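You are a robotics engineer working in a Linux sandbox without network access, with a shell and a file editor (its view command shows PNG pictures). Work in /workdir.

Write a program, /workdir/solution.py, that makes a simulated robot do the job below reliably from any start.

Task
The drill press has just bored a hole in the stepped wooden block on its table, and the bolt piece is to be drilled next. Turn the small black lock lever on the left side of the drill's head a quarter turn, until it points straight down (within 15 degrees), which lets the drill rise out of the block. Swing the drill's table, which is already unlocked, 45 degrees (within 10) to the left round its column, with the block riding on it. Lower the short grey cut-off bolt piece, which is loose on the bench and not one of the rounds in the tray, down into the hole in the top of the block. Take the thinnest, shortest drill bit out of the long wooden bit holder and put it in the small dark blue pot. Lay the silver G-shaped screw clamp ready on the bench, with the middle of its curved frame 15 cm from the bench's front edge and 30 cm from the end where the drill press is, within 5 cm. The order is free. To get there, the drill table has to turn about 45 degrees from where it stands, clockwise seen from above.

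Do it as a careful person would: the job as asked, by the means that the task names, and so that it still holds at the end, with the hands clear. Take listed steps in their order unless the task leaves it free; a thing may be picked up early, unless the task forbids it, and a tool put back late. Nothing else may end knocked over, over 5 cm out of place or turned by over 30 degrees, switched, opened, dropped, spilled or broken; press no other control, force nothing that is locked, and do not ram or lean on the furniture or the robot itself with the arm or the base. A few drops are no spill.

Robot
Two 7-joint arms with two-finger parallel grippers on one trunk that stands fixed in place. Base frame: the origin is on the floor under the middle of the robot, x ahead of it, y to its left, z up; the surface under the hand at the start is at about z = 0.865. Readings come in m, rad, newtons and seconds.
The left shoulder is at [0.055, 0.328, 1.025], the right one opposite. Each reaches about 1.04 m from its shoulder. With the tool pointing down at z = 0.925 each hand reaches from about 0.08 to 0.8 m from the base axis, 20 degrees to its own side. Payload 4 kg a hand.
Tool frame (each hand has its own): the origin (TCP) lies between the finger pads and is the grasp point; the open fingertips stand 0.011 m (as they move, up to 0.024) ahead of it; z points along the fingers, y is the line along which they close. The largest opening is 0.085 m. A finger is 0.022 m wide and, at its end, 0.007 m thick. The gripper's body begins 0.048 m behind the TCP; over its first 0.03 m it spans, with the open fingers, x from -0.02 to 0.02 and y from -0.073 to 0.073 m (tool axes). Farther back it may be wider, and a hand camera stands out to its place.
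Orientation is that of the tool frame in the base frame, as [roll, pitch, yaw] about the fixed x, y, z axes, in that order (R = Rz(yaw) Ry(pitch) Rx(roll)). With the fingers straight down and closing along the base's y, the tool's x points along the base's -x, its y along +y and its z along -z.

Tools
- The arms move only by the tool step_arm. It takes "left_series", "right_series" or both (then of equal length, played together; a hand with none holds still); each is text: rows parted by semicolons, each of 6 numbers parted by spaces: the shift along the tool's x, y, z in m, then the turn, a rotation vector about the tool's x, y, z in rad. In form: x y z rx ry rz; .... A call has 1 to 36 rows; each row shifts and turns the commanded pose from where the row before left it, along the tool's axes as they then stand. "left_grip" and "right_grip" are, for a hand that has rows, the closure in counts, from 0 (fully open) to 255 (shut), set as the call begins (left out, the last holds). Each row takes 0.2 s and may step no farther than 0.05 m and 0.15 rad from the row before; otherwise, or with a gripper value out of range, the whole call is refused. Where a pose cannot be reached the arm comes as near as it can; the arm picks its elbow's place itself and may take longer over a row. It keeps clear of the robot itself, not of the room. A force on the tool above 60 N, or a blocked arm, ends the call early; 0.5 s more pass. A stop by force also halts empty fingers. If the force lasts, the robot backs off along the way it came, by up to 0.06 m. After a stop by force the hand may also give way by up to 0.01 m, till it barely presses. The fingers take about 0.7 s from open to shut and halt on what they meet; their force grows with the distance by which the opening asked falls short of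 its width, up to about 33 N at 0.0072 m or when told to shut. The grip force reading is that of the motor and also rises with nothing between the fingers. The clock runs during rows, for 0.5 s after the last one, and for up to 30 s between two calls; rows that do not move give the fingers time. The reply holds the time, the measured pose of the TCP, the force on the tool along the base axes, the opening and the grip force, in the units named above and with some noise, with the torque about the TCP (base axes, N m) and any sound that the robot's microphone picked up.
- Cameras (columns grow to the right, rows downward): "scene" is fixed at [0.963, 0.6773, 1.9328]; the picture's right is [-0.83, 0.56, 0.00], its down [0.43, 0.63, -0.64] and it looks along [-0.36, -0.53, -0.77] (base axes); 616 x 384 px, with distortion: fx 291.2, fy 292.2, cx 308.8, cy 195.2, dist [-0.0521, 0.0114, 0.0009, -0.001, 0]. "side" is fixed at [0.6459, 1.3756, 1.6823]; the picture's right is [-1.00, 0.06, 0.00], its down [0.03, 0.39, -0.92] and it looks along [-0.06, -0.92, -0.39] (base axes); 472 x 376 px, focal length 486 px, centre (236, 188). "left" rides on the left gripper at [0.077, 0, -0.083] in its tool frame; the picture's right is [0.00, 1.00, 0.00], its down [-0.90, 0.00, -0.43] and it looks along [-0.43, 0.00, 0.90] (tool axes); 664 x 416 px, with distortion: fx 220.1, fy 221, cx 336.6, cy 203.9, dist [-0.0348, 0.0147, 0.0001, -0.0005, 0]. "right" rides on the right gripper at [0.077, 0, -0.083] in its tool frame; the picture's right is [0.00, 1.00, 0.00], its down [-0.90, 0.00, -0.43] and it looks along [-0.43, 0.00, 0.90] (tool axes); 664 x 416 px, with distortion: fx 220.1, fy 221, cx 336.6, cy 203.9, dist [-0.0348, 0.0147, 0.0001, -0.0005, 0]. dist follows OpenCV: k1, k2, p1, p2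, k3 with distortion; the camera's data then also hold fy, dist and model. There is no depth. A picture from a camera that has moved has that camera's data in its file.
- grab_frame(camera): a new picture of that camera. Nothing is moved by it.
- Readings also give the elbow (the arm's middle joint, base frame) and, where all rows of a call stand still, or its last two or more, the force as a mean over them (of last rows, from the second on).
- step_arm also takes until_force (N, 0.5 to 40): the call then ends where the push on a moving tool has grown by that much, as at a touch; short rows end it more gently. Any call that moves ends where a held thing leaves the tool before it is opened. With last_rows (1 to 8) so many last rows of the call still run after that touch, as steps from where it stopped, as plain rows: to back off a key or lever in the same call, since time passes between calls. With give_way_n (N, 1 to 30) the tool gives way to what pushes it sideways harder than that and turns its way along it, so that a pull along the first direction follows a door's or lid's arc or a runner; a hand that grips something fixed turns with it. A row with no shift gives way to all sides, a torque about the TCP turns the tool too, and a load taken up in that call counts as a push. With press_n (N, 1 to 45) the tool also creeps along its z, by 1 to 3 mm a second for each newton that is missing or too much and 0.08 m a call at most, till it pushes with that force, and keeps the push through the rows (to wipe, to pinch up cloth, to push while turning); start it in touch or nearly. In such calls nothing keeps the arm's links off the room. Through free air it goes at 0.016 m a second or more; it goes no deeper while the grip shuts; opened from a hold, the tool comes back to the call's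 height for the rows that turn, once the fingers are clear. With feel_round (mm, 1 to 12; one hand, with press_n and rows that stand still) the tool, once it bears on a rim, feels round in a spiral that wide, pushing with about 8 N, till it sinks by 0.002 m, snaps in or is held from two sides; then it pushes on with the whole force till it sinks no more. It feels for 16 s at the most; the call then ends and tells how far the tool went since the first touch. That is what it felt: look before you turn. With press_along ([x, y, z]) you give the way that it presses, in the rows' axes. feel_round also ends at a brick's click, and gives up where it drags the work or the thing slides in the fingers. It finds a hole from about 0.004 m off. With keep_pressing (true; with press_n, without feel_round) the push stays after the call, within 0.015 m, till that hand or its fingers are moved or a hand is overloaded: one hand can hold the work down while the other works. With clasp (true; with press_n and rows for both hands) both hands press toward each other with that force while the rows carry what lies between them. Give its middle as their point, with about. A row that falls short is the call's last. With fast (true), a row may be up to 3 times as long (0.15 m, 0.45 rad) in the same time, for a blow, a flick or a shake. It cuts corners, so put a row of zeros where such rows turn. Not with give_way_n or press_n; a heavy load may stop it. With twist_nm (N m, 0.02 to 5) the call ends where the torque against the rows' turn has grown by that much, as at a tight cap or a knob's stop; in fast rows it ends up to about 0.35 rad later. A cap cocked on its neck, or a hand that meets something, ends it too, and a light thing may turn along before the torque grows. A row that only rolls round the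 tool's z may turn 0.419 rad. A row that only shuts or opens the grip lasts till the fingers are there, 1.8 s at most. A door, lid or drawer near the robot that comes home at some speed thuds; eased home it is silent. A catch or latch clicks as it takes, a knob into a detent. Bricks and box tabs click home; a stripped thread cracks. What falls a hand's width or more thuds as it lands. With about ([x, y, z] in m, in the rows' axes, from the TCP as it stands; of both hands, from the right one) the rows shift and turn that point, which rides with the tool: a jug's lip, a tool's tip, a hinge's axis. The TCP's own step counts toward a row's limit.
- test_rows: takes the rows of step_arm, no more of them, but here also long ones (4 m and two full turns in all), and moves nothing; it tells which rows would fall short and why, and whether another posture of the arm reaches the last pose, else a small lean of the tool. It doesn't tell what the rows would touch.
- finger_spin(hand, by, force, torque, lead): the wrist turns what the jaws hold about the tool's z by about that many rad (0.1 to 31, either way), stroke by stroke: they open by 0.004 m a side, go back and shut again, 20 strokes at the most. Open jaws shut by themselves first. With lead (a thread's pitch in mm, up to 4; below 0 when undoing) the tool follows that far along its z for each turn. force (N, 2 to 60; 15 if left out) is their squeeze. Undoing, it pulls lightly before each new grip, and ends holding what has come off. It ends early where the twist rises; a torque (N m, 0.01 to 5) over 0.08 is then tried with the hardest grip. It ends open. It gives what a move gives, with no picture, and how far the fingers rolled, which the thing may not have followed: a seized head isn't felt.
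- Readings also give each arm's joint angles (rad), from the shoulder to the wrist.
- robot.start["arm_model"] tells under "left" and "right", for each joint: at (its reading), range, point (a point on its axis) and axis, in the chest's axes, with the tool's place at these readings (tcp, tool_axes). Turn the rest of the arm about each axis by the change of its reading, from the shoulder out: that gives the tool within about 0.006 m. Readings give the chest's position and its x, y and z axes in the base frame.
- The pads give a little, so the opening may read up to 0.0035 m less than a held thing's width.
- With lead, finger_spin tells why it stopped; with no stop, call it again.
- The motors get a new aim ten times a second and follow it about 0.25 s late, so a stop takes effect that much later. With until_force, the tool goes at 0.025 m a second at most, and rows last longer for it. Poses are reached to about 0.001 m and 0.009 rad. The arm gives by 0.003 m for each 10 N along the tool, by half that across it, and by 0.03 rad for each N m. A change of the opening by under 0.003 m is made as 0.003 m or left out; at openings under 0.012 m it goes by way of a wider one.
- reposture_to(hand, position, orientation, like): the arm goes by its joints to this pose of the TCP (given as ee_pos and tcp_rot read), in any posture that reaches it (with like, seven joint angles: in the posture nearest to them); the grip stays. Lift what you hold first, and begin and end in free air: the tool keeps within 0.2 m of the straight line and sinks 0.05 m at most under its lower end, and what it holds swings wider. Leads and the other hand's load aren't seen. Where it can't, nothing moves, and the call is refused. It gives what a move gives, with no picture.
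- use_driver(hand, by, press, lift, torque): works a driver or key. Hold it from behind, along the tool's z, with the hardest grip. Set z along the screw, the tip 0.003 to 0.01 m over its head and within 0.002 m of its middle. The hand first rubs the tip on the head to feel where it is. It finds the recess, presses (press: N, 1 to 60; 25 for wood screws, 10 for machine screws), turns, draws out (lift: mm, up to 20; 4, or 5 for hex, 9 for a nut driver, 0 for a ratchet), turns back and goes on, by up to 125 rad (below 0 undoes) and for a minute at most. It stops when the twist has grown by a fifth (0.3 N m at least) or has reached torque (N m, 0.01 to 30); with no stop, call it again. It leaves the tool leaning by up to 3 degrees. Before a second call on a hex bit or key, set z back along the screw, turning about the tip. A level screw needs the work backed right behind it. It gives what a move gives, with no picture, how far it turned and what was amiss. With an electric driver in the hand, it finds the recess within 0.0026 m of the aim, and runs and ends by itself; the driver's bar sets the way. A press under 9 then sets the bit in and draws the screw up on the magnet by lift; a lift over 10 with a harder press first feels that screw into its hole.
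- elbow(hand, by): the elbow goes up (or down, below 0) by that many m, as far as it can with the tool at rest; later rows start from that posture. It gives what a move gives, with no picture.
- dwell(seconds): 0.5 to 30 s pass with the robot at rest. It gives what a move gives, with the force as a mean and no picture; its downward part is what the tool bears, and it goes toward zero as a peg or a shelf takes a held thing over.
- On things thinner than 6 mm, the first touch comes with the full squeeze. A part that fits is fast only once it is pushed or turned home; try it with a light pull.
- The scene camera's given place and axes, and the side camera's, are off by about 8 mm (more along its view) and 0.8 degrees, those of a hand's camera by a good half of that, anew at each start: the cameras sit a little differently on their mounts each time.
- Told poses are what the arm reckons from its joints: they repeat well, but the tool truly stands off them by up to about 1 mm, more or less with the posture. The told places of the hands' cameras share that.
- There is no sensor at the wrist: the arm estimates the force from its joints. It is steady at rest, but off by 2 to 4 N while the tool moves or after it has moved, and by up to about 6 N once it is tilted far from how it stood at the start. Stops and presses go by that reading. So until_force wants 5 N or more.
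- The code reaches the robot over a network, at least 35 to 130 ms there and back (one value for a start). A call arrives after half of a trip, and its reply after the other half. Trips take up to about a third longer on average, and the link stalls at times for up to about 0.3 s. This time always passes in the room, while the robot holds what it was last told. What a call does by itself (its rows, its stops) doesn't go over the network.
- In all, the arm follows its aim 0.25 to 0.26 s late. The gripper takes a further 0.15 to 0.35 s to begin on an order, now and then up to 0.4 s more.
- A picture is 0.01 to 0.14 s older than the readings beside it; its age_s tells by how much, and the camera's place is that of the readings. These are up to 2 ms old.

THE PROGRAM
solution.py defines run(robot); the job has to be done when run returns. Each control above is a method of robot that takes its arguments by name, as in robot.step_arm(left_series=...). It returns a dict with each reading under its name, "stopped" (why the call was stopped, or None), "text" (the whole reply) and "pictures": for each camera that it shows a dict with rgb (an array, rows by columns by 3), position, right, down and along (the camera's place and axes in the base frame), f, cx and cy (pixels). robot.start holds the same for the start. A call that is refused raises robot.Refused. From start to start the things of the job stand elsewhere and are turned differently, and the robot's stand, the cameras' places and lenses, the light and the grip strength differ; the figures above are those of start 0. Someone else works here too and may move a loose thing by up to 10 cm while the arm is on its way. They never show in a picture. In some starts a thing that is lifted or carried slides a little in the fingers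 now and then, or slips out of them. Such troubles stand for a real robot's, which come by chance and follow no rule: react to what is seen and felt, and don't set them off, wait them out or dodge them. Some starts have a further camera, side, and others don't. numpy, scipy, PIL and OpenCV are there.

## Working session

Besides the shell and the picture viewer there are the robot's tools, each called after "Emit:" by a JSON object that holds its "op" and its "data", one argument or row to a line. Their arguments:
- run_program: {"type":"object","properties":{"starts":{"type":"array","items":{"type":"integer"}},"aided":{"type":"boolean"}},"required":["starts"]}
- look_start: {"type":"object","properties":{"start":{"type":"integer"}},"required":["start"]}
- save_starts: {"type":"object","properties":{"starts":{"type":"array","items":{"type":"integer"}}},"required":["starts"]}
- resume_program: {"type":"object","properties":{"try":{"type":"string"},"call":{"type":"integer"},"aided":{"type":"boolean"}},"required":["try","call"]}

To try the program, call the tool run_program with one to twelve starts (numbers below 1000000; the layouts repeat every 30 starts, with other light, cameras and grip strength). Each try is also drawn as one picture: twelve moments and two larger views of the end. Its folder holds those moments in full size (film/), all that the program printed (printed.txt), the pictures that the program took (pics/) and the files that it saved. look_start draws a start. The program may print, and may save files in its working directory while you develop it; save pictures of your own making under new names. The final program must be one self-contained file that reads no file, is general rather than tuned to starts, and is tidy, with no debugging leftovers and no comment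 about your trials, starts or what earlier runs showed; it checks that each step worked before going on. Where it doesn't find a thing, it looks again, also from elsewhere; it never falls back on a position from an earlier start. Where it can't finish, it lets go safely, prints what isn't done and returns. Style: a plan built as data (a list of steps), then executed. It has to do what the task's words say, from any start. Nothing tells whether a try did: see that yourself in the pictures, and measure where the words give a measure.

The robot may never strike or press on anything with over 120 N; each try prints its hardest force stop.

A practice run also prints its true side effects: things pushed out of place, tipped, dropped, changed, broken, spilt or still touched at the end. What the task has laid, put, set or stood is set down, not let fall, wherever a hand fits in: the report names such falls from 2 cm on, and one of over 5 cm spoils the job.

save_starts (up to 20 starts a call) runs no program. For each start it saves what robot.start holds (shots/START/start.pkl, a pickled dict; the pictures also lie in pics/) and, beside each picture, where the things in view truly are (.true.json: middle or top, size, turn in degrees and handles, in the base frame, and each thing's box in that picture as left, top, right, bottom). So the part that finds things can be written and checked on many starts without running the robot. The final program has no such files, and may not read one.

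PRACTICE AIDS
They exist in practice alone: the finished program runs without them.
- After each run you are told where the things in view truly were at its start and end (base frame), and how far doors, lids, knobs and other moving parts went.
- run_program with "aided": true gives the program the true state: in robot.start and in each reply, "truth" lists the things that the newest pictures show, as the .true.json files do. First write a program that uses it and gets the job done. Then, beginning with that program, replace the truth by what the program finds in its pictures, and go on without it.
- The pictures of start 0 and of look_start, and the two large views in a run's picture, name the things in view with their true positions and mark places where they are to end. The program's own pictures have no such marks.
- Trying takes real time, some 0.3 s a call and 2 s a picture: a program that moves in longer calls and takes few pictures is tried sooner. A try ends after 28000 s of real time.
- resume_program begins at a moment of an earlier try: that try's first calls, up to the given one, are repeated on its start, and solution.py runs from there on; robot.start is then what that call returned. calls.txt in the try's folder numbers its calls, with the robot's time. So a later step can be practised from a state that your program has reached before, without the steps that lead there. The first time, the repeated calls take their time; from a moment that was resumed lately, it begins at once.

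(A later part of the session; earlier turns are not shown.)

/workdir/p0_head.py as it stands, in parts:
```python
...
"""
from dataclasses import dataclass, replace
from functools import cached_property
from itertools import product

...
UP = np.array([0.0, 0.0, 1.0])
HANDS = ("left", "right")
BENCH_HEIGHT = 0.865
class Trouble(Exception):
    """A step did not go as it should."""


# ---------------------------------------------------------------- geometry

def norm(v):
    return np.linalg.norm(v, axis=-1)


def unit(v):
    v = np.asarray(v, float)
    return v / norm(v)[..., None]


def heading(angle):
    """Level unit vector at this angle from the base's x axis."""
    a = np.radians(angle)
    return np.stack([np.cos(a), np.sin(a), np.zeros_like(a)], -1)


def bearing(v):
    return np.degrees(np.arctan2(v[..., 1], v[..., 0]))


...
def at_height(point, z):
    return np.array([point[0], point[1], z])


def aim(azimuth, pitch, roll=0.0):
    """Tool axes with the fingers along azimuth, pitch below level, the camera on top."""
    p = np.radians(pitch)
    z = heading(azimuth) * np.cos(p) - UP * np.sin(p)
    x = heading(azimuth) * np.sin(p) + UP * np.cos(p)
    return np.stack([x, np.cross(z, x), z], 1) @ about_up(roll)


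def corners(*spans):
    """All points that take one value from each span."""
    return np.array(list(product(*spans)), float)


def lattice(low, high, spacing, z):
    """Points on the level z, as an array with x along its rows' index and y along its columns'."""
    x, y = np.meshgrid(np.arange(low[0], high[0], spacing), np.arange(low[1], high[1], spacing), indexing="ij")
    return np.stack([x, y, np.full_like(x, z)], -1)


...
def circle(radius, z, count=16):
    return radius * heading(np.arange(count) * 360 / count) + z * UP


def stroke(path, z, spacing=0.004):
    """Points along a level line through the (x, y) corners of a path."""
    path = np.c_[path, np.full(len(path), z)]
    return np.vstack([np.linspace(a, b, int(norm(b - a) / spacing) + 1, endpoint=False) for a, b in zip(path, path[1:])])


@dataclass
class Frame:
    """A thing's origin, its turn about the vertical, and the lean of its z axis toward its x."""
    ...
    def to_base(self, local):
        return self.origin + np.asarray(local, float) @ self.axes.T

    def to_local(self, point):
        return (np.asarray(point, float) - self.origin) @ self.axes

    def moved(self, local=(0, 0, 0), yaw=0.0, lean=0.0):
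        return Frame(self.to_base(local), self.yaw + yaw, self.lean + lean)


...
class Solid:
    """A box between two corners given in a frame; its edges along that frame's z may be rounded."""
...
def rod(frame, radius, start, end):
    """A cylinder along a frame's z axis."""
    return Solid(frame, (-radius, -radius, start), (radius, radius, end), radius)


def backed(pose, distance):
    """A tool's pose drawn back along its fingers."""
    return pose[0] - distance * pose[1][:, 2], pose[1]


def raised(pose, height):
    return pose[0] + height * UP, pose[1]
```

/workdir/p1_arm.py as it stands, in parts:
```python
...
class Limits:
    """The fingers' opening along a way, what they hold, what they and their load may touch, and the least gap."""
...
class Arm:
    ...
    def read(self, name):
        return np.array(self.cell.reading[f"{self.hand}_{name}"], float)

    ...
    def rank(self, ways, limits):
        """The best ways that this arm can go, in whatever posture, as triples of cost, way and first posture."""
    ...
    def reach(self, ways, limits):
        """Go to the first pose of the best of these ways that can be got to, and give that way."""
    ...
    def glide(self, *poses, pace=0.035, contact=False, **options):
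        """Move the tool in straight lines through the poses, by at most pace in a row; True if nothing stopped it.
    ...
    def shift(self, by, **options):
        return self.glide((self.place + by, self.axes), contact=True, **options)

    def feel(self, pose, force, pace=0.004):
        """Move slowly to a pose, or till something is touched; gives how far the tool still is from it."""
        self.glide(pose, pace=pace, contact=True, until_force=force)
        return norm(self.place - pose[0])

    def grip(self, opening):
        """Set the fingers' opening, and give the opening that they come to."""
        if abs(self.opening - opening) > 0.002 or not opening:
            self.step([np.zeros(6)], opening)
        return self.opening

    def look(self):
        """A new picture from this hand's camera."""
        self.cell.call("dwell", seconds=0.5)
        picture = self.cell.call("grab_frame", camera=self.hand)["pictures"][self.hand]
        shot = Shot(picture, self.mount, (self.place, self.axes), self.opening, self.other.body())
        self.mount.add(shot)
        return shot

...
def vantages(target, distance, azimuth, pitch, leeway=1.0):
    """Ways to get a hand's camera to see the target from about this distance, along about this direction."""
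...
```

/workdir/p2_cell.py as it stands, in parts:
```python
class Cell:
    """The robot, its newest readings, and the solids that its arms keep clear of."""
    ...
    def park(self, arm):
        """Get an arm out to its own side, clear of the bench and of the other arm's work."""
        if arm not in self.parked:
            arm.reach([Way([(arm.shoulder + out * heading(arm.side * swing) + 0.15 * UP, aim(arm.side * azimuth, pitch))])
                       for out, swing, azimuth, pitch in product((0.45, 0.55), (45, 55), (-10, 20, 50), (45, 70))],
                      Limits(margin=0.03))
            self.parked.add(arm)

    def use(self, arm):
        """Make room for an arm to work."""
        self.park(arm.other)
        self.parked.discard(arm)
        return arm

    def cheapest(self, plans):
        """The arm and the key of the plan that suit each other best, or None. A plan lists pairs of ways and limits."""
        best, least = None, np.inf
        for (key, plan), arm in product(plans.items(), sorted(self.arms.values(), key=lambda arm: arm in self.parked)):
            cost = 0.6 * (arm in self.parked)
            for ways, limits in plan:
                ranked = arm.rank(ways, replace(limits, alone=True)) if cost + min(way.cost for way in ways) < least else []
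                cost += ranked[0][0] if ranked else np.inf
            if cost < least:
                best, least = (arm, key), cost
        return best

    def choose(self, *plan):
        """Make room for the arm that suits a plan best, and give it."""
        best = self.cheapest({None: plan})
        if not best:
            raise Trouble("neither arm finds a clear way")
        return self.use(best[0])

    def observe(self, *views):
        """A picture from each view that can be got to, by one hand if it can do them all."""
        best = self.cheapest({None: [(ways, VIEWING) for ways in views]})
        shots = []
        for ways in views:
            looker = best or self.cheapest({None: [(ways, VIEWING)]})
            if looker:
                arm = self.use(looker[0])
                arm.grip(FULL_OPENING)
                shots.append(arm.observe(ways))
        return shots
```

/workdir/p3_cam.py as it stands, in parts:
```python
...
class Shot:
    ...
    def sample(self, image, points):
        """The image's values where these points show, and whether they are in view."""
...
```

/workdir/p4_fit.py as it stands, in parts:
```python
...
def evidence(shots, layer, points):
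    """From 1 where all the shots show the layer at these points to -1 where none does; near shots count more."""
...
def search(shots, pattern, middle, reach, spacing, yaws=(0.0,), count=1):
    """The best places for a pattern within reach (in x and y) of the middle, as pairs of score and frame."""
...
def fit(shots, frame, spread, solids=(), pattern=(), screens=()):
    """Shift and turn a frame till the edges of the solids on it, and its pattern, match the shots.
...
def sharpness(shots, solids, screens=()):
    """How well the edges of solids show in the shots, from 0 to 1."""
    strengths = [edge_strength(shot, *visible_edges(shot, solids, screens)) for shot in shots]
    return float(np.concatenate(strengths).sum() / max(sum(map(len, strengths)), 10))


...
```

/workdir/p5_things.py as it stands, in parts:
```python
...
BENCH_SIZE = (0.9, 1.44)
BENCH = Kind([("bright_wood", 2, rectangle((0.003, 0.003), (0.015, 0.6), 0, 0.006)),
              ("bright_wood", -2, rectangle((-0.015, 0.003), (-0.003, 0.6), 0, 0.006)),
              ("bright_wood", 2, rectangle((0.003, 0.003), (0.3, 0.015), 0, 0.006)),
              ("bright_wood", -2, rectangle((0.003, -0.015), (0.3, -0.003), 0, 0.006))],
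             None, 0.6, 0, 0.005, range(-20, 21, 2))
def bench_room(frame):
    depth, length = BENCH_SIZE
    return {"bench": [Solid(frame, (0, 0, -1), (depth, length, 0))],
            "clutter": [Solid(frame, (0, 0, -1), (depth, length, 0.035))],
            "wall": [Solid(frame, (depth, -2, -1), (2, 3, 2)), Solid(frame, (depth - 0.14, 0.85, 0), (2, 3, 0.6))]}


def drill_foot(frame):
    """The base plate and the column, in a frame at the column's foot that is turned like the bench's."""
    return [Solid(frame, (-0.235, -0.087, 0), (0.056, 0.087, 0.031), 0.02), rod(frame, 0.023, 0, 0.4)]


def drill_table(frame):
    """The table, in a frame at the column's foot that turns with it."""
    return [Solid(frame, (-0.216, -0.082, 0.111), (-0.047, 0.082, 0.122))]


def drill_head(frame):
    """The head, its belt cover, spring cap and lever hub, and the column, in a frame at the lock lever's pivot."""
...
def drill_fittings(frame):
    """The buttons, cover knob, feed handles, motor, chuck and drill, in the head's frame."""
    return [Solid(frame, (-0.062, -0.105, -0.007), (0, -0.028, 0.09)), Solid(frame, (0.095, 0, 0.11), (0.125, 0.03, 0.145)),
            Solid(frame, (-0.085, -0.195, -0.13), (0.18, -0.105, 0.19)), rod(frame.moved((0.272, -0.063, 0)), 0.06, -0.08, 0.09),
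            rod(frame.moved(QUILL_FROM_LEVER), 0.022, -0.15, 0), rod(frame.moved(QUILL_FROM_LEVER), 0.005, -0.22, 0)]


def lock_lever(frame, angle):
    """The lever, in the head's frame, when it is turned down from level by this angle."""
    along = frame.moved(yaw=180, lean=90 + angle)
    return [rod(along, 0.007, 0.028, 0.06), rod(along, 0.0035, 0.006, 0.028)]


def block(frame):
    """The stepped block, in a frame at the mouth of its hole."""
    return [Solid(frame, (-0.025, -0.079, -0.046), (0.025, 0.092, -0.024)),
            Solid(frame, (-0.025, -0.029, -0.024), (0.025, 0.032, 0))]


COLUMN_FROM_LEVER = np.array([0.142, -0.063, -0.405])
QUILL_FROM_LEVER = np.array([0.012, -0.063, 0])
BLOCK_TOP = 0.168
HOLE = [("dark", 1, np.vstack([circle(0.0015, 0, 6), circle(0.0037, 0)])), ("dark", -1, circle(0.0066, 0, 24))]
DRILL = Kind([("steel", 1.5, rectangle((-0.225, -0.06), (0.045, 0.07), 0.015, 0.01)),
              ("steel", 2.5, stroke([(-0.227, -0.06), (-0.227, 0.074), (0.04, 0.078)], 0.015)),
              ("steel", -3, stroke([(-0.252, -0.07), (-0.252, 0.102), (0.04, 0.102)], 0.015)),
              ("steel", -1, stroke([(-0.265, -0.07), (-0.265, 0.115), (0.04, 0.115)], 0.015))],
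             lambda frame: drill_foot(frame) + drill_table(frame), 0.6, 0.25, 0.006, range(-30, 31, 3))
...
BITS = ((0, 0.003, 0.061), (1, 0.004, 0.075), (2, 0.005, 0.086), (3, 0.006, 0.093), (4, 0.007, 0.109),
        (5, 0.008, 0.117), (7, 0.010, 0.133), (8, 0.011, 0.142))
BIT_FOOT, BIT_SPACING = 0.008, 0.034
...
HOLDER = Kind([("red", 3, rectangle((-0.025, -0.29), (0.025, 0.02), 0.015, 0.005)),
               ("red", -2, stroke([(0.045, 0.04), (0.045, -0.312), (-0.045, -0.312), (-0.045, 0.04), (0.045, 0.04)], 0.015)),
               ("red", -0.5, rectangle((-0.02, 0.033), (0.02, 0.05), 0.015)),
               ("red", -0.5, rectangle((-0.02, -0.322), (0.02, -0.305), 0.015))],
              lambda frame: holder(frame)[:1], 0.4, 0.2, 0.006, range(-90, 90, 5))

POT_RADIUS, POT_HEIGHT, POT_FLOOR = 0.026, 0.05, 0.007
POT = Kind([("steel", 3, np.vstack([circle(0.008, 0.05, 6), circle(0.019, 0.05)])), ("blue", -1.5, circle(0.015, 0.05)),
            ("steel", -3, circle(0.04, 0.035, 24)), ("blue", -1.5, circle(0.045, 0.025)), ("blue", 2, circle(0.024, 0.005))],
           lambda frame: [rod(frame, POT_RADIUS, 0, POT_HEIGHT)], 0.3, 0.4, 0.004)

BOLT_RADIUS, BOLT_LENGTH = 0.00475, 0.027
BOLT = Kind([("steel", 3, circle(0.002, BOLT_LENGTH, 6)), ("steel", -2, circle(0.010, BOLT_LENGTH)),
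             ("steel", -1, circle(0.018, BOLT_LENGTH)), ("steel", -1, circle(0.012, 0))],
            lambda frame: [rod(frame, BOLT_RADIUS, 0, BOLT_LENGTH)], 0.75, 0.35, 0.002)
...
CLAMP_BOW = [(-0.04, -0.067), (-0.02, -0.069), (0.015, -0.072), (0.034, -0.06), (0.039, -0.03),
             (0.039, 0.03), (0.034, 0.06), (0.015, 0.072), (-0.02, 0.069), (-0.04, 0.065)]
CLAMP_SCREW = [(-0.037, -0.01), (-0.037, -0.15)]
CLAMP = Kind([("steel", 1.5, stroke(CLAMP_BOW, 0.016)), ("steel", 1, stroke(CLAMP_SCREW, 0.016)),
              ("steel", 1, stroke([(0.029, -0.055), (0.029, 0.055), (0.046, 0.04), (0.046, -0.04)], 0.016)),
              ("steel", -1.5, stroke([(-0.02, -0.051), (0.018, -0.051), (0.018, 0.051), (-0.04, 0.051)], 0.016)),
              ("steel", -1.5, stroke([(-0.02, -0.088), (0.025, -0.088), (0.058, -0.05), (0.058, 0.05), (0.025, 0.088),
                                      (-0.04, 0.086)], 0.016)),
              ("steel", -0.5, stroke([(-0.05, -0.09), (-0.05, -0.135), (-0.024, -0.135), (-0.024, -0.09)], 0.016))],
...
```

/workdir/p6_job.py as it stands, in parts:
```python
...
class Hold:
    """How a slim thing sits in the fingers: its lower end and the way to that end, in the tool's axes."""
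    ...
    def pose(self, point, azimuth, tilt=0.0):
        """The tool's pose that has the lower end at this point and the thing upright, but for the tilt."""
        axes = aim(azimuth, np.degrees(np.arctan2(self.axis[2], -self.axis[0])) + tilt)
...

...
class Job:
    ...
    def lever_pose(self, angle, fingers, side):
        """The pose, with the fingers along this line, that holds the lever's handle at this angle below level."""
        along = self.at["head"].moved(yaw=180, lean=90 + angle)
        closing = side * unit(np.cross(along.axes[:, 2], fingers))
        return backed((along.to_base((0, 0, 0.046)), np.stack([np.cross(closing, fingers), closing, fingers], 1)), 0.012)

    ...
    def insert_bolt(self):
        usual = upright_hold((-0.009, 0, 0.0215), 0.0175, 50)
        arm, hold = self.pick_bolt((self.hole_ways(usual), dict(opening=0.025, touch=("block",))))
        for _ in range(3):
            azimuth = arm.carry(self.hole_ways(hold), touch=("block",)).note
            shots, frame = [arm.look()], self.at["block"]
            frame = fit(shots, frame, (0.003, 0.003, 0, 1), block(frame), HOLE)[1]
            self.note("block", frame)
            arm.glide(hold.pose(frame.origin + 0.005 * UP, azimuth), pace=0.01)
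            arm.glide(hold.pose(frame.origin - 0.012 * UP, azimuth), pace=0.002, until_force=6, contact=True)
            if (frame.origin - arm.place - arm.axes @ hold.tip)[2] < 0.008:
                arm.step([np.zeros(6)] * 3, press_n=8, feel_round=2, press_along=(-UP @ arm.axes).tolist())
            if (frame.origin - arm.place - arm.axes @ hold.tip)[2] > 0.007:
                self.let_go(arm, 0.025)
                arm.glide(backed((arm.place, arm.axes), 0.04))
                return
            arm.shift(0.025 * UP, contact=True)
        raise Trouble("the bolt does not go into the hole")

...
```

```bash
cd /workdir && cp p4_fit.py p5_things.py old/ && python - <<'EOF'
import re
s=open('p4_fit.py').read()
s=s[:s.index('@dataclass\nclass Kind:')]+'''def likeness(shot, pattern, frame):
    """How well those parts of a pattern match that are in view, from -1 to 1."""
    total, in_view = 0.0, 0.0
    for layer, weight, points in pattern:
        values, seen = shot.sample(getattr(shot, layer), frame.to_base(points))
        total, in_view = total + weight * ((2 * values - 1) * seen).mean(), in_view + abs(weight) * seen.mean()
    return total / max(in_view, 0.25 * sum(abs(weight) for _, weight, _ in pattern))


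@dataclass
class Kind:
    """How to know a thing: its pattern, its solids in a frame, and the least scores that these must reach."""
    pattern: list
    solids: object
    least_pattern: float
    least_edges: float
    spacing: float
    yaws: tuple = (0.0,)

    def refine(self, shots, frame):
        """Correct a frame that is nearly right; gives the scores of pattern and edges too."""
        spread = (self.spacing, self.spacing, 0, 2.0 * (len(self.yaws) > 1))
        score, frame = fit(shots, frame, spread, pattern=self.pattern) if self.pattern else (1.0, frame)
        edges, frame = fit(shots, frame, spread, self.solids(frame)) if self.solids else (1.0, frame)
        return score, edges, frame

    def candidates(self, shots, middle, reach, count=3, yaw=0.0):
        """The likeliest frames within reach of the middle, each with how far it passes the least scores."""
        found = []
        for _, frame in search(shots, self.pattern, middle, np.broadcast_to(reach, 2), self.spacing,
                               yaw + np.array(self.yaws), count):
            score, edges, frame = self.refine(shots, frame)
            surplus = score - self.least_pattern, edges - self.least_edges
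            found.append((min(surplus) * (1 + 0.1 * max(surplus) * np.sign(min(surplus))), frame))
        return sorted(found, key=lambda pair: -pair[0])

    def recheck(self, shot, frame):
        """The corrected frame, if a close shot that may show only a part of the thing still shows it there."""
        _, edges, frame = self.refine([shot], frame)
        score = likeness(shot, self.pattern, frame) if self.pattern else 1.0
        return frame if score > self.least_pattern - 0.15 and edges > self.least_edges - 0.1 else None
'''
s=s.replace("found.append((min(surplus) * (1 + 0.1 * max(surplus) * np.sign(min(surplus))), frame))","found.append((min(surplus) + 0.1 * sum(surplus) * bool(self.solids), frame))")
open('p4_fit.py','w').write(s)

s=open('p5_things.py').read()
s=s.replace('''    depth, length = BENCH_SIZE
    return {"bench": [Solid(frame, (0, 0, -1), (depth, length, 0))],
            "clutter": [Solid(frame, (0, 0, -1), (depth, length, 0.035))],
            "wall": [Solid(frame, (depth, -2, -1), (2, 3, 2)), Solid(frame, (depth - 0.14, 0.85, 0), (2, 3, 0.6))]}
''','''    """The bench, the layers over it that small things and larger tools take up, and the wall with its lamp."""
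    depth, length = BENCH_SIZE
    layers = {"bench": 0.0, "clutter": 0.035, "tools": 0.075}
    room = {name: [Solid(frame, (0, 0, -1), (depth, length, height))] for name, height in layers.items()}
    room["wall"] = [Solid(frame, (depth, -2, -1), (2, 3, 2)), Solid(frame, (depth - 0.14, 0.85, 0), (2, 3, 2)),
                    Solid(frame, (0.1, -2, 0.76), (2, 3, 2))]
    return room
''')
s=s.replace('''    """The buttons, cover knob, feed handles, motor, chuck and drill, in the head's frame."""
''','''    """The buttons, cover knob, feed handles, motor, chuck and drill, and the air above, in the head's frame."""
''').replace('''            rod(frame.moved(QUILL_FROM_LEVER), 0.022, -0.15, 0), rod(frame.moved(QUILL_FROM_LEVER), 0.005, -0.22, 0)]
''','''            rod(frame.moved(QUILL_FROM_LEVER), 0.022, -0.15, 0), rod(frame.moved(QUILL_FROM_LEVER), 0.005, -0.22, 0),
            Solid(frame, (-0.045, -0.195, 0.146), (0.334, 0, 0.6))]
''')
s=s.replace('''lambda frame: holder(frame)[:1], 0.4, 0.2, 0.006, range(-90, 90, 5))
''','''lambda frame: holder(frame)[:1], 0.4, 0.2, 0.006, range(-90, 90, 5))
BIT_RADIUS, BIT_LENGTH = BITS[0][1] / 2, BITS[0][2]
BIT = Kind([], lambda frame: [rod(frame, BIT_RADIUS, 0.023, BIT_LENGTH), *holder(frame.moved((0, 0, -BIT_FOOT)))],
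           0, 0.25, 0.0015)
''')
s=s.replace("POT_HEIGHT)], 0.3, 0.4, 0.004)","POT_HEIGHT)], 0.3, 0.5, 0.004)")
s+='''

KINDS = {"holder": HOLDER, "clamp": CLAMP, "pot": POT, "bolt": BOLT, "bit": BIT}
SHAPES = {"drill": lambda frame: drill_foot(frame) + [rod(frame, 0.04, 0, 0.16)],
          "table": lambda frame: drill_table(frame) + [Solid(frame, (-0.14, -0.03, 0.085), (0.09, 0.03, 0.12))],
          "head": lambda frame: drill_head(frame) + drill_fittings(frame),
          "bit": lambda frame: [rod(frame, BIT_RADIUS, 0, BIT_LENGTH)],
          "block": block, "holder": holder, "clamp": clamp, "pot": POT.solids, "bolt": BOLT.solids}


def rod_hold(name, radius, length, pad, height, pitch, cost):
    """The hold on an upright rod whose axis passes through this point of the pads at this height over its foot."""
    up = UP @ aim(0, pitch)
    foot = np.array(pad) - height * up
    balls = np.array([[*(foot + along * up), radius] for along in np.arange(radius, length, 0.008)])
    return Hold(name, 2 * radius, foot, pitch, balls, [(np.zeros(3), azimuth, 0) for azimuth in range(0, 360, 12)], cost)


def clamp_hold(azimuth, pitch):
    """The hold on the clamp's spine, with the hand leaning along it."""
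    axes = aim(azimuth, pitch)
    place = np.array([0.038, -0.02, 0.004 + 0.011 * np.cos(np.radians(pitch))]) - 0.023 * axes[:, 2]
    outline = np.vstack([stroke(CLAMP_BOW, 0.015, 0.025), stroke(CLAMP_SCREW, 0.015, 0.025)])
    balls = np.c_[(outline - place) @ axes, np.full(len(outline), 0.012)]
    return Hold("clamp", 0.025, -place @ axes, pitch, balls, [(np.zeros(3), azimuth, 0)], (90 - pitch) / 40)


HOLDS = {"bolt": [rod_hold("bolt", BOLT_RADIUS, BOLT_LENGTH, (-0.009, 0, 0.0215), 0.0175, pitch, cost)
                  for pitch, cost in ((50, 0), (40, 0.8), (62, 0.8), (76, 1.6))],
         "bit": [rod_hold("bit", BIT_RADIUS, BIT_LENGTH, (-0.002, 0, 0.014), 0.05, pitch, cost)
                 for pitch, cost in ((42, 0), (30, 0.5), (20, 1.0))],
         "clamp": [clamp_hold(azimuth, pitch) for pitch in (90, 75, 60) for azimuth in (90, -90)]}
'''
open('p5_things.py','w').write(s)
s=open('p0_head.py').read()
s=s.replace("from dataclasses import dataclass, replace\nfrom functools import cached_property\n","from contextlib import contextmanager, suppress\nfrom dataclasses import dataclass, replace\nfrom functools import cached_property, partial\n")
open('p0_head.py','w').write(s)
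EOF
cat > p6_scene.py <<'EOF'


# ---------------------------------------------------------------- looking

SURVEY = {  # for each hand: the place looked at in the bench's frame, distance, azimuth and pitch
    "left": (((0.42, 0.65, 0), 0.45, 0, 75), ((0.25, 0.45, 0), 0.33, -30, 85), ((0.62, 0.42, 0), 0.38, -20, 60),
             ((0.62, 0.70, 0), 0.36, 5, 60)),
    "right": (((0.28, 0.25, 0), 0.40, 15, 75), ((0.22, 0.42, 0), 0.33, 45, 80), ((0.47, 0.14, 0.05), 0.34, -35, 55))}
SWEEP = corners((0.15, 0.40, 0.65), (0.25, 0.50, 0.75), (0,))


class Scene:
    """Where the things on the bench are, which of that is unsure, and the ways to see them."""

    def __init__(self, robot):
        self.cell = Cell(robot)
        self.at, self.unsure = {}, set()
        self.surveys = []
        self.lever_angle, self.drill_is_up = 0.0, False

    def note(self, name, frame):
        """Keep where a thing is, so that the arms stay clear of it."""
        self.at[name] = frame
        self.cell.room[name] = SHAPES[name](frame)

    def solids(self, *names):
        return [solid for name in names for solid in self.cell.room.get(name, ())]

    def know(self, name):
        """Where a thing is; if that is unsure, it is looked for first."""
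        if name in self.unsure:
            {"head": self.see_head, "table": self.see_table, "bit": self.see_holder}.get(name, partial(self.seek, name))()
            self.unsure.discard(name)
        return self.at[name]

    def look_again(self, name):
        self.unsure.add(name)
        return self.know(name)

    def find_bench(self):
        """Find the bench's corner by the drill, from where the hands stand or else from over the front edge."""
        shots = [arm.look() for arm in self.cell.arms.values()]
        for y in (None, -0.45, -0.2):
            if y:
                self.cell.room["bench"] = [Solid(Frame(np.zeros(3)), (0.2, -2, 0), (2, 2, BENCH_HEIGHT + 0.1)),
                                           Solid(Frame(np.zeros(3)), (0.5, -2, 0), (2, 2, 2))]
                shots.append(self.cell.arms["right"].observe(vantages(np.array([0.25, y, BENCH_HEIGHT]), 0.45, 90, 85)))
            surplus, bench = BENCH.candidates(shots, np.array([0.3, -0.4, BENCH_HEIGHT]), (0.2, 0.45), 1)[0]
            if surplus > 0:
                self.at["bench"], self.surveys = bench, shots
                self.cell.room.update(bench_room(bench), head=[Solid(bench, (0.32, -0.1, 0), (0.9, 0.25, 1))],
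                                      holder=[Solid(bench, (0.6, 0.4, 0), (0.9, 1.0, 0.15))])
                return
        raise Trouble("the bench's corner is not to be seen")

    def survey(self):
        """Look the bench over with both hands, and note the drill and the loose things roughly."""
        bench = self.at["bench"]
        for hand, views in SURVEY.items():
            arm = self.cell.use(self.cell.arms[hand])
            for target, *view in views:
                ways = vantages(bench.to_base(target), *view)
                if arm.rank(ways, VIEWING):
                    self.surveys.append(arm.observe(ways))
        bench = self.at["bench"] = fit(self.surveys, bench, (0.005, 0.005, 0, 1), pattern=BENCH.pattern)[1]
        self.cell.room.update(bench_room(bench))
        surplus, drill = DRILL.candidates(self.surveys, bench.to_base((0.55, 0.15, 0)), (0.25, 0.2), 2, bench.yaw)[0]
        if surplus < 0:
            raise Trouble("the drill press is not to be seen")
        self.note("drill", drill)
        self.note("table", drill)
        self.note_head(drill)
        self.note_block_under_drill()
        for name in ("holder", "clamp", "pot", "bolt"):
            self.note(name, self.sightings(name, self.surveys, *self.whole_bench())[0][1])
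        self.unsure |= {"head", "bit", "clamp", "pot", "bolt"}

    def whole_bench(self):
        half = np.array(BENCH_SIZE) / 2
        return self.at["bench"].to_base((*half, 0)), half

    def sightings(self, name, shots, middle, reach):
        """Where a thing may be, the likeliest first, with how sure that is; no place on or in another thing counts."""
        count = 8 if name in ("bolt", "pot") else 2
        found = KINDS[name].candidates(shots, at_height(middle, BENCH_HEIGHT), reach, count)
        others = self.solids("drill", *({"holder", "clamp", "pot"} - self.unsure - {name}) & set(self.at))
        free = [pair for pair in found if all(solid.distance(pair[1].origin + 0.01 * UP) > 0.004 for solid in others)]
        return free or [(-1.0, found[0][1])]

    def views_of(self, target, distance=0.27, pitch=68):
        """Two close pictures of a place, from the side of the nearer shoulder."""
        shoulder = min((arm.shoulder for arm in self.cell.arms.values()), key=lambda point: norm(point - target))
        return self.cell.observe(*(vantages(target, distance, bearing(target - shoulder) + aside, pitch) for aside in (22, -22)))

    def suggestions(self, name):
        """Places to look for a loose thing: where it last was, then what old and new pictures of the bench suggest."""
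        yield self.at[name]
        yield from [frame for _, frame in self.sightings(name, self.surveys, *self.whole_bench())[:3]]
        self.surveys = [shot for target in self.at["bench"].to_base(SWEEP)
                        for shot in self.cell.observe(vantages(target, 0.3, 0, 70))] or self.surveys
        yield from [frame for _, frame in self.sightings(name, self.surveys, *self.whole_bench())[:3]]

    def seek(self, name):
        """Find a loose thing from close by."""
        for frame in self.suggestions(name):
            shots = self.views_of(at_height(frame.origin, BENCH_HEIGHT + 0.02))
            surplus, frame = self.sightings(name, shots, frame.origin, 0.14)[0] if shots else (-1, None)
            if surplus > 0:
                return self.note(name, frame)
        raise Trouble(f"the {name} is not to be seen")

    def is_still_there(self, name, arm):
        """Whether the hand that has come to a thing sees it in its place; notes what it sees."""
        frame = KINDS[name].recheck(arm.look(), self.at[name])
        if frame:
            self.note(name, frame)
        else:
            self.unsure.add(name)
        return bool(frame)

    def bare_spots(self, near):
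        """Places where the bench is bare and clear of the drill's table, the nearest first."""
        spots = lattice(near - 0.3, near + 0.3, 0.03, BENCH_HEIGHT).reshape(-1, 3)
        around = spots[:, None] + np.vstack([circle(0.015, 0, 6), circle(0.04, 0)])
        good = evidence(self.surveys, "wood", around).mean(1) > 0.85
        good &= self.at["bench"].to_local(spots)[:, :2].min(1) > 0.12
        for solid in self.solids("drill", "wall", "holder", "pot", "clamp"):
            good &= solid.distance(spots) > 0.07
        good &= norm((spots - self.at["drill"].origin)[:, :2]) > 0.3
        return sorted(spots[good], key=lambda spot: norm(spot - near))

    # ------------------------------------------------------------ the drill press

    def note_head(self, frame):
        """Note the head and its lever by a frame at the column's foot that is turned like the head."""
        self.note("head", frame.moved(-COLUMN_FROM_LEVER))
        self.cell.room["lever"] = lock_lever(self.at["head"], self.lever_angle)

    def note_block_under_drill(self):
        quill = self.at["head"].to_base(QUILL_FROM_LEVER)
        self.note("block", Frame(at_height(quill, BENCH_HEIGHT + BLOCK_TOP), self.at["table"].yaw))

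    def see_head(self):
        """Measure the head's place, the lever's angle and the chuck's height."""
        head = self.at["head"]
        shots = self.cell.observe(*(vantages(head.to_base((0, -0.01, -0.02)), distance, head.yaw + azimuth, pitch, 0.5)
                                    for distance, azimuth, pitch in ((0.26, -52, 14), (0.22, -80, 22))))
        heads = [self.at["drill"].moved(yaw=yaw).moved(-COLUMN_FROM_LEVER) for yaw in range(-15, 16)]
        head = max(heads, key=lambda frame: sharpness(shots, drill_head(frame)))
        score, head = fit(shots, head, (0.002, 0.003, 0.001, 1), drill_head(head))
        if score < 0.35:
            raise Trouble("the drill's head is not to be made out")
        self.lever_angle = max(range(-20, 101, 2), key=lambda a: sharpness(shots, lock_lever(head, a), drill_head(head)))
        self.note_head(head.moved(COLUMN_FROM_LEVER))
        self.drill_is_up = collar_height(shots[0], head) > -0.07
        if not self.drill_is_up:
            self.note_block_under_drill()

    def table_angle(self):
        return self.at["drill"].yaw - self.at["table"].yaw

    def note_table(self, angle):
        """Note the table at this angle, with the block riding on it."""
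        old, new, riding = self.at["table"], self.at["drill"].moved(yaw=-angle), self.at["block"]
        self.note("block", new.moved(old.to_local(riding.origin), riding.yaw - old.yaw))
        self.note("table", new)

    @contextmanager
    def table_imagined_at(self, angle):
        true_angle = self.table_angle()
        self.note_table(angle)
        try:
            yield
        finally:
            self.note_table(true_angle)

    def see_table(self):
        """Measure the table's angle and the place of the block on it; give the pictures."""
        azimuth = self.at["table"].yaw / 2 - 30
        shots = self.cell.observe(*(vantages(self.at["block"].origin, distance, azimuth + aside, pitch, 0.6)
                                    for distance, aside, pitch in ((0.24, 10, 50), (0.17, -10, 72))))
        drill, screens = self.at["drill"], self.solids("head")
        self.note_table(max(range(-6, 66), key=lambda a: sharpness(shots, drill_table(drill.moved(yaw=-a)), screens)))
        frame = self.at["block"]
        for spread in (0.008, 0.002):
            score, frame = fit(shots, frame, (spread, spread, 0, 400 * spread), block(frame), screens=screens)
        if score < 0.35:
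            raise Trouble("the block is not to be made out on the table")
        self.note("block", frame)
        return shots

    def see_holder(self):
        """Measure the holder, and tell its thin end from the other by the bits that stand in it."""
        shots = self.views_of(self.at["holder"].to_base((0, -0.136, 0.04)), 0.26, 48)
        frame = self.sightings("holder", shots, self.at["holder"].to_base((0, -0.136, 0)), 0.2)[0][1]
        fits = [fit(shots, end, (0.003, 0.003, 0, 1), holder(end)) for end in (frame, frame.moved((0, -0.272, 0), 180))]
        score, frame = max(fits, key=lambda pair: pair[0])
        if score < 0.22:
            raise Trouble("the bit holder is not to be made out")
        self.note("holder", frame)
        self.note("bit", frame.moved((0, 0, BIT_FOOT)))


def collar_height(shot, head):
    """Height of the chuck's black collar over the lever's pivot."""
    axis = head.to_base(QUILL_FROM_LEVER)
    heights = np.arange(-0.115, -0.045, 0.001)
    face = 0.02 * heading(bearing(shot.place - axis) + np.linspace(-45, 45, 9))
    light = np.median(shot.sample(shot.light, axis + heights[:, None, None] * UP + face)[0], 1)
    return float(heights[ndimage.uniform_filter1d(light, 15).argmin()])
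EOF
cat > p7_job.py <<'EOF'


# ---------------------------------------------------------------- the job

TABLE_TURN = 45.0
CLAMP_GOAL = (0.15, 0.30, 0.0)
CLAMP_MIDDLE = np.array([0.012, 0.0, 0.0])
APPROACH, LIFT = 0.07, 0.045
OPENINGS = {"lever": 0.036, "bolt": 0.035, "bit": 0.022, "clamp": 0.05}


def grasp_poses(hold, frame):
    return [hold.pose(frame.to_base(foot), frame.yaw + azimuth, tilt) for foot, azimuth, tilt in hold.grasps]


def taking(hold, frame, margin=0.004):
    """The ways to take a thing that stands at this frame, and their limits."""
    ways = [Way([backed(pose, APPROACH), pose, raised(pose, LIFT)], hold.cost, k) for k, pose in enumerate(grasp_poses(hold, frame))]
    return ways, Limits(OPENINGS[hold.name], (hold.name, "bench", "clutter"), margin=margin)


def setting(frames, hold):
    """The ways to set a held thing down at one of these frames, the first by preference, and their limits."""
    ways = [Way([raised(pose, LIFT), pose], 0.3 * k, frame) for k, frame in enumerate(frames) for pose in grasp_poses(hold, frame)]
    return ways, Limits(hold.width, (hold.name, "bench", "clutter", "holder"), hold)


class Job(Scene):
    """The steps of the job, and what tells that each of them is done."""

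    def __init__(self, robot):
        super().__init__(robot)
        self.reachable_bolt = None
        self.inside = set()

    # ------------------------------------------------------------ taking and setting down

    def best_hold(self, name, later, margin=0.004):
        """The arm and the hold that suit best both the taking of a thing and its later move, or None."""
        return self.cell.cheapest({hold: [taking(hold, self.at[name], margin), later(hold)] for hold in HOLDS[name]})

    def pick(self, name, later):
        """Take a loose thing and lift it; give the arm that holds it."""
        frame = self.know(name)
        arm, hold = self.best_hold(name, later) or (None, None)
        if not arm:
            self.unsure.add(name)
            raise Trouble(f"neither arm finds a clear way to the {name}")
        self.cell.use(arm).grip(OPENINGS[name])
        way = arm.reach(*taking(hold, frame))
        if not self.is_still_there(name, arm):
            raise Trouble(f"the {name} is no longer where it was seen")
        there = arm.feel(grasp_poses(hold, self.at[name])[way.note], 9) < 0.004 and self.is_still_there(name, arm)
        seen_foot = (self.at[name].to_base(hold.grasps[way.note][0]) - arm.place) @ arm.axes
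        self.unsure.add(name)
        if not (there and 0.6 * hold.width < arm.grip(0) + 0.001 < 1.2 * hold.width + 0.002):
            arm.grip(OPENINGS[name])
            arm.glide(way.poses[0], pace=0.015, contact=True)
            raise Trouble(f"the {name} did not come between the fingers")
        del self.cell.room[name]
        arm.hold = replace(hold, foot=np.array([seen_foot[0], hold.foot[1], seen_foot[2]]))
        arm.shift(LIFT * UP, pace=0.006)
        return arm

    def let_go(self, arm, gap=0.016):
        """Open the fingers, and lift them off the thing."""
        hold, arm.hold = arm.hold, None
        arm.grip(hold.width + gap)
        arm.shift(LIFT * UP, pace=0.015)

    def set_down(self, arm, frames):
        """Set what an arm holds down at one of these frames."""
        name = arm.hold.name
        way = arm.reach(*setting(frames, arm.hold))
        if arm.feel(raised(way.poses[1], 0.006), 9) < 0.003:
            arm.feel(raised(way.poses[1], -0.001), 9, 0.001)
        self.note(name, way.note)
        self.let_go(arm)

    def recover(self):
        """After trouble: put back what a hand still holds, and note where a thing has slipped out."""
        for arm in self.cell.arms.values():
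            with suppress(Trouble):
                if arm.hold and not arm.has_slipped:
                    self.set_down(arm, [self.at[arm.hold.name]])
            if arm.hold:
                name = arm.hold.name
                with suppress(Trouble):
                    if not arm.has_slipped:
                        arm.feel(raised((arm.place, arm.axes), BENCH_HEIGHT - arm.foot[2]), 9)
                self.note(name, Frame(at_height(arm.foot, BENCH_HEIGHT), self.at[name].yaw))
                self.let_go(arm)

    def clear_hands(self):
        for arm in self.cell.arms.values():
            self.cell.park(arm)

    def hands_are_clear(self):
        return len(self.cell.parked) == len(HANDS)

    # ------------------------------------------------------------ the lock lever

    def lever_pose(self, angle, fingers, side):
        """The pose, with the fingers along this line, that holds the lever's handle at this angle below level."""
        along = self.at["head"].moved(yaw=180, lean=90 + angle)
        closing = side * unit(np.cross(along.axes[:, 2], fingers))
        return backed((along.to_base((0, 0, 0.046)), np.stack([np.cross(closing, fingers), closing, fingers], 1)), 0.012)

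    def turning(self):
        """The ways to take the lever by its handle and turn it down, and their limits."""
        ways = []
        for slant, pitch, side in product((0, 12, 24, 36), (0, 12, -12), (1, -1)):
            grasp = aim(self.at["head"].yaw - 90 + slant, pitch)[:, 2], side
            poses = [self.lever_pose(angle, *grasp) for angle in np.linspace(self.lever_angle, 95, 5)]
            ways.append(Way([backed(poses[0], 0.06), *poses, backed(poses[-1], 0.05)], (slant + abs(pitch)) / 25, grasp))
        return ways, Limits(OPENINGS["lever"], ("lever",))

    def turn_lever(self):
        head = self.know("head")
        if self.lever_is_down():
            return
        arm = self.cell.choose(self.turning())
        arm.grip(OPENINGS["lever"])
        way = arm.reach(*self.turning())
        self.unsure.add("head")
        lag = np.zeros(3)
        held = arm.feel(way.poses[1], 12) < 0.004 and 0.009 < arm.grip(0) < 0.02
        for _ in range(4 * held):
            x, _, z = head.to_local(arm.place + 0.012 * arm.axes[:, 2])
            self.lever_angle = np.degrees(np.arctan2(-z, -x))
            if self.lever_angle > 85:
                break
            poses = [self.lever_pose(angle, *way.note) for angle in np.linspace(self.lever_angle, 95, 8)[1:]]
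            lag = lag + poses[-1][0] - arm.place if arm.glide(*poses, pace=0.012, contact=True) else np.zeros(3)
        arm.shift(-lag)
        arm.grip(OPENINGS["lever"])
        self.note_head(head.moved(COLUMN_FROM_LEVER))
        arm.shift(-0.06 * arm.axes[:, 2])
        self.know("head")

    def lever_is_down(self):
        return "head" not in self.unsure and self.lever_angle >= 82 and self.drill_is_up

    # ------------------------------------------------------------ the table

    def pushing(self, goal):
        """The ways to push the table's edge round to this angle with shut fingers, and their limits."""
        start, drill = self.table_angle(), self.at["drill"]
        side, ways = (-1 if goal > start else 1), []
        for slant, follow, pitch in product((15, 0, 30, -15), (0.8, 0.4), (35, 50)):
            poses = []
            for angle in np.linspace(start + 5 * side, goal, 8):
                axes = aim(drill.yaw - start - side * slant - follow * (angle - start), pitch)
                poses.append(backed((drill.moved(yaw=-angle).to_base((-0.198, 0.094 * side, 0.116)), axes), 0.016))
            ways.append(Way([backed(poses[0], APPROACH), *poses], abs(slant - 15) / 30 + (0.8 - follow), side))
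        return ways, Limits(0, ("table",))

    def push_table(self, goal):
        self.know("table")
        if abs(self.table_angle() - goal) < 4:
            return
        arm = self.cell.choose(self.pushing(goal))
        arm.grip(0)
        way = arm.reach(*self.pushing(goal))
        self.unsure.add("table")
        if arm.feel(way.poses[1], 12) < 0.004:
            arm.glide(*way.poses[2:], pace=0.005, until_force=40, contact=True)
            nearest = np.argmin([norm(place - arm.place) for place, _ in way.poses[1:]])
            self.note_table(np.linspace(self.table_angle(), goal, len(way.poses) - 1)[nearest])
            arm.shift(0.012 * way.note * self.at["table"].axes[:, 1])
        arm.shift(-APPROACH * arm.axes[:, 2])
        self.know("table")

    def swing_table(self):
        self.push_table(TABLE_TURN)

    def table_is_swung(self):
        return "table" in self.at.keys() - self.unsure and abs(self.table_angle() - TABLE_TURN) < 5

    # ------------------------------------------------------------ the bolt piece

    def inserting(self, hold):
        """The ways to lower the held bolt into the block's hole, and their limits."""
        mouth = self.at["block"].origin
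        ways = [Way([hold.pose(mouth + height * UP - back * heading(azimuth), azimuth)
                     for height, back in ((0.025, 0.03), (0.004, 0), (-0.013, 0))], note=azimuth) for azimuth in range(0, 360, 15)]
        return ways, Limits(0.025, ("block",), hold)

    def free_bolt(self):
        """See to it that the bolt can be taken to the hole with the table swung; if need be, stand it elsewhere."""
        self.know("bolt")
        with self.table_imagined_at(TABLE_TURN):
            if self.best_hold("bolt", self.inserting, 0.01):
                self.reachable_bolt = self.at["bolt"]
                return
        drill = self.at["drill"]
        spots = [Frame(spot) for spot in self.bare_spots(drill.origin + 0.33 * heading(drill.yaw + 150))[:4]]
        if not spots:
            raise Trouble("there is no bare spot for the bolt")
        if not self.best_hold("bolt", partial(setting, spots)):
            self.push_table(0)
        self.set_down(self.pick("bolt", partial(setting, spots)), spots)

    def bolt_is_free(self):
        return self.bolt_is_in() or "bolt" in self.at.keys() - self.unsure and self.at["bolt"] is self.reachable_bolt

    def insert_bolt(self):
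        arm = self.pick("bolt", self.inserting)
        for radius in (2, 3, 4):
            azimuth = arm.reach(*self.inserting(arm.hold)).note
            self.note("block", fit([arm.look()], self.at["block"], (0.003, 0.003, 0, 1), self.solids("block"), HOLE)[1])
            mouth = self.at["block"].origin
            arm.glide(arm.hold.pose(mouth + 0.01 * UP, azimuth), pace=0.01)
            if arm.feel(arm.hold.pose(mouth - 0.012 * UP, azimuth), 6, 0.002) > 0.004:
                arm.step([np.zeros(6)] * 3, press_n=8, feel_round=radius, press_along=(-UP @ arm.axes).tolist())
            if arm.foot[2] < mouth[2] - 0.007:
                arm.look()
                self.let_go(arm)
                self.see_table()
                self.inside.add("bolt")
                return
            arm.shift(0.025 * UP)
        raise Trouble("the bolt does not go into the hole")

    def bolt_is_in(self):
        return "bolt" in self.inside

    # ------------------------------------------------------------ the drill bit

    def potting(self, hold):
        """The ways to lower the held bit into the pot, upright or leaning, and their limits."""
        floor, ways = self.at["pot"].origin + (POT_FLOOR + 0.006) * UP, []
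        for azimuth, (tilt, short) in product(range(-90, 91, 12), ((0, 0), (-12, -0.004), (12, 0.005), (-22, 0), (-12, 0.007))):
            inside = hold.pose(floor - short * heading(azimuth), azimuth, tilt)
            above = raised(inside, POT_HEIGHT + 0.005)
            before = above[0] - 0.045 * heading(azimuth) + 0.01 * UP, above[1]
            ways.append(Way([before, above, inside], abs(tilt) / 25 + 60 * max(short, 0)))
        return ways, Limits(0.019, ("pot", "bench", "clutter"), hold)

    def move_bit(self):
        self.know("pot")
        arm = self.pick("bit", self.potting)
        for _ in range(4):
            planned = self.know("pot")
            way = arm.reach(*self.potting(arm.hold))
            if not self.is_still_there("pot", arm):
                continue
            above, inside = ((place + self.at["pot"].origin - planned.origin, axes) for place, axes in way.poses[1:])
            arm.glide(above, pace=0.015)
            arm.feel(inside, 6)
            if self.is_still_there("pot", arm) and arm.foot[2] < BENCH_HEIGHT + POT_HEIGHT / 2:
                self.let_go(arm, 0.013)
                self.views_of(self.at["pot"].origin + 0.03 * UP, 0.18)
                self.inside.add("bit")
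                return
            arm.glide(above, pace=0.01, contact=True)
        raise Trouble("the bit does not go into the pot")

    def bit_is_in(self):
        return "bit" in self.inside

    # ------------------------------------------------------------ the clamp

    def clamp_goals(self):
        goal = self.at["bench"].to_base(CLAMP_GOAL)
        return [Frame(goal, self.at["clamp"].yaw + aside).moved(-CLAMP_MIDDLE) for aside in (0, 15, -15, 35, -35, 60, -60)]

    def lay_clamp(self):
        self.know("clamp")
        if not self.clamp_is_laid():
            self.set_down(self.pick("clamp", partial(setting, self.clamp_goals())), self.clamp_goals())
            self.know("clamp")

    def clamp_is_laid(self):
        return "clamp" in self.at.keys() - self.unsure and norm(self.at["clamp"].origin - self.clamp_goals()[0].origin) < 0.02
EOF
cat > p8_plan.py <<'EOF'


# ---------------------------------------------------------------- the plan

@dataclass(eq=False)
class Step:
    """What is to be done, how, what tells that it is done, which steps come first, and how often it may be tried."""
    name: str
    do: object
    is_done: object
    needs: tuple = ()
    tries: int = 4


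def plan(job):
    return [
        Step("find the bench", job.find_bench, lambda: "bench" in job.at, tries=2),
        Step("find the things", job.survey, lambda: "bolt" in job.at, ("find the bench",), 2),
        Step("turn the lock lever down", job.turn_lever, job.lever_is_down, ("find the things",)),
        Step("have the bolt within reach", job.free_bolt, job.bolt_is_free, ("turn the lock lever down",), 12),
        Step("swing the table", job.swing_table, job.table_is_swung, ("turn the lock lever down",), 6),
        Step("lower the bolt into the hole", job.insert_bolt, job.bolt_is_in, ("swing the table",), 7),
        Step("put the bit in the pot", job.move_bit, job.bit_is_in, ("find the things",), 6),
        Step("lay the clamp ready", job.lay_clamp, job.clamp_is_laid, ("find the things",), 8),
        Step("get the hands clear", job.clear_hands, job.hands_are_clear, ("find the bench",)),
    ]


def execute(steps, recover):
    """Keep doing the first step that is open and may be tried; give the names of those that stay open."""
    while True:
        undone = [step.name for step in steps if not step.is_done()]
        step = next((step for step in steps if step.name in undone and step.tries and not set(step.needs) & set(undone)), None)
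        if not step:
            return undone
        step.tries -= 1
        try:
            step.do()
        except Exception as trouble:
            print(f"{step.name}: {trouble}")
            with suppress(Exception):
                recover()


def run(robot):
    job = Job(robot)
    undone = execute(plan(job), job.recover)
    print(f"Not done: {'; '.join(undone)}." if undone else "The job is done.")
EOF
rm p6_job.py; python - <<'EOF'
s=open('/workdir/p2_cell.py').read()
old=s[s.index('    def observe(self, *views):'):]
new='''    def observe(self, *views):
        """A picture from each view that can be got to, by one hand if it can do them all."""
        best = self.cheapest({None: [(ways, VIEWING) for ways in views]})
        shots = []
        for ways in views:
            looker = best or self.cheapest({None: [(ways, VIEWING)]})
            if looker:
                arm = self.use(looker[0])
                arm.reach(ways, replace(VIEWING, opening=None if arm.hold else FULL_OPENING))
                if not arm.hold:
                    arm.grip(FULL_OPENING)
                shots.append(arm.look())
        if not shots:
            raise Trouble("neither hand gets to a place to look from")
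        return shots
'''
s=s.replace(old,new)
s=s.replace('''        best, least = None, np.inf
        for (key, plan), arm in product(plans.items(), sorted(self.arms.values(), key=lambda arm: arm in self.parked)):
''','''        best, least = None, np.inf
        arms = [arm for arm in self.arms.values() if arm.hold] or sorted(self.arms.values(), key=lambda arm: arm in self.parked)
        for (key, plan), arm in product(plans.items(), arms):
''').replace('''        """The arm and the key of the plan that suit each other best, or None. A plan lists pairs of ways and limits."""
''','''        """The arm and the key of the plan that suit each other best, or None.

        A plan lists pairs of ways and limits. While an arm holds something, the other one is not asked.
        """
''')
open('/workdir/p2_cell.py','w').write(s)
s=open('/workdir/p6_scene.py').read()
s=s.replace('''        self.surveys = [shot for target in self.at["bench"].to_base(SWEEP)
                        for shot in self.cell.observe(vantages(target, 0.3, 0, 70))] or self.surveys
''','''        self.surveys = self.cell.observe(*(vantages(target, 0.3, 0, 70) for target in self.at["bench"].to_base(SWEEP)))
''').replace('''            shots = self.views_of(at_height(frame.origin, BENCH_HEIGHT + 0.02))
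            surplus, frame = self.sightings(name, shots, frame.origin, 0.14)[0] if shots else (-1, None)
            if surplus > 0:
                return self.note(name, frame)
''','''            with suppress(NoView):
                shots = self.views_of(at_height(frame.origin, BENCH_HEIGHT + 0.02))
                surplus, frame = self.sightings(name, shots, frame.origin, 0.14)[0]
                if surplus > 0:
                    return self.note(name, frame)
''').replace('''    def look_again(self, name):
        self.unsure.add(name)
        return self.know(name)

''','')
open('/workdir/p6_scene.py','w').write(s)
s=open('/workdir/p2_cell.py').read().replace('raise Trouble("neither hand gets','raise NoView("neither hand gets'); open('/workdir/p2_cell.py','w').write(s)
s=open('/workdir/p0_head.py').read().replace('''    """A step did not go as it should."""
''','''    """A step did not go as it should."""


class NoView(Trouble):
    """A place can't be looked at."""
'''); open('/workdir/p0_head.py','w').write(s)
EOF
python -c "import dv"
```

```text
(no output)
```

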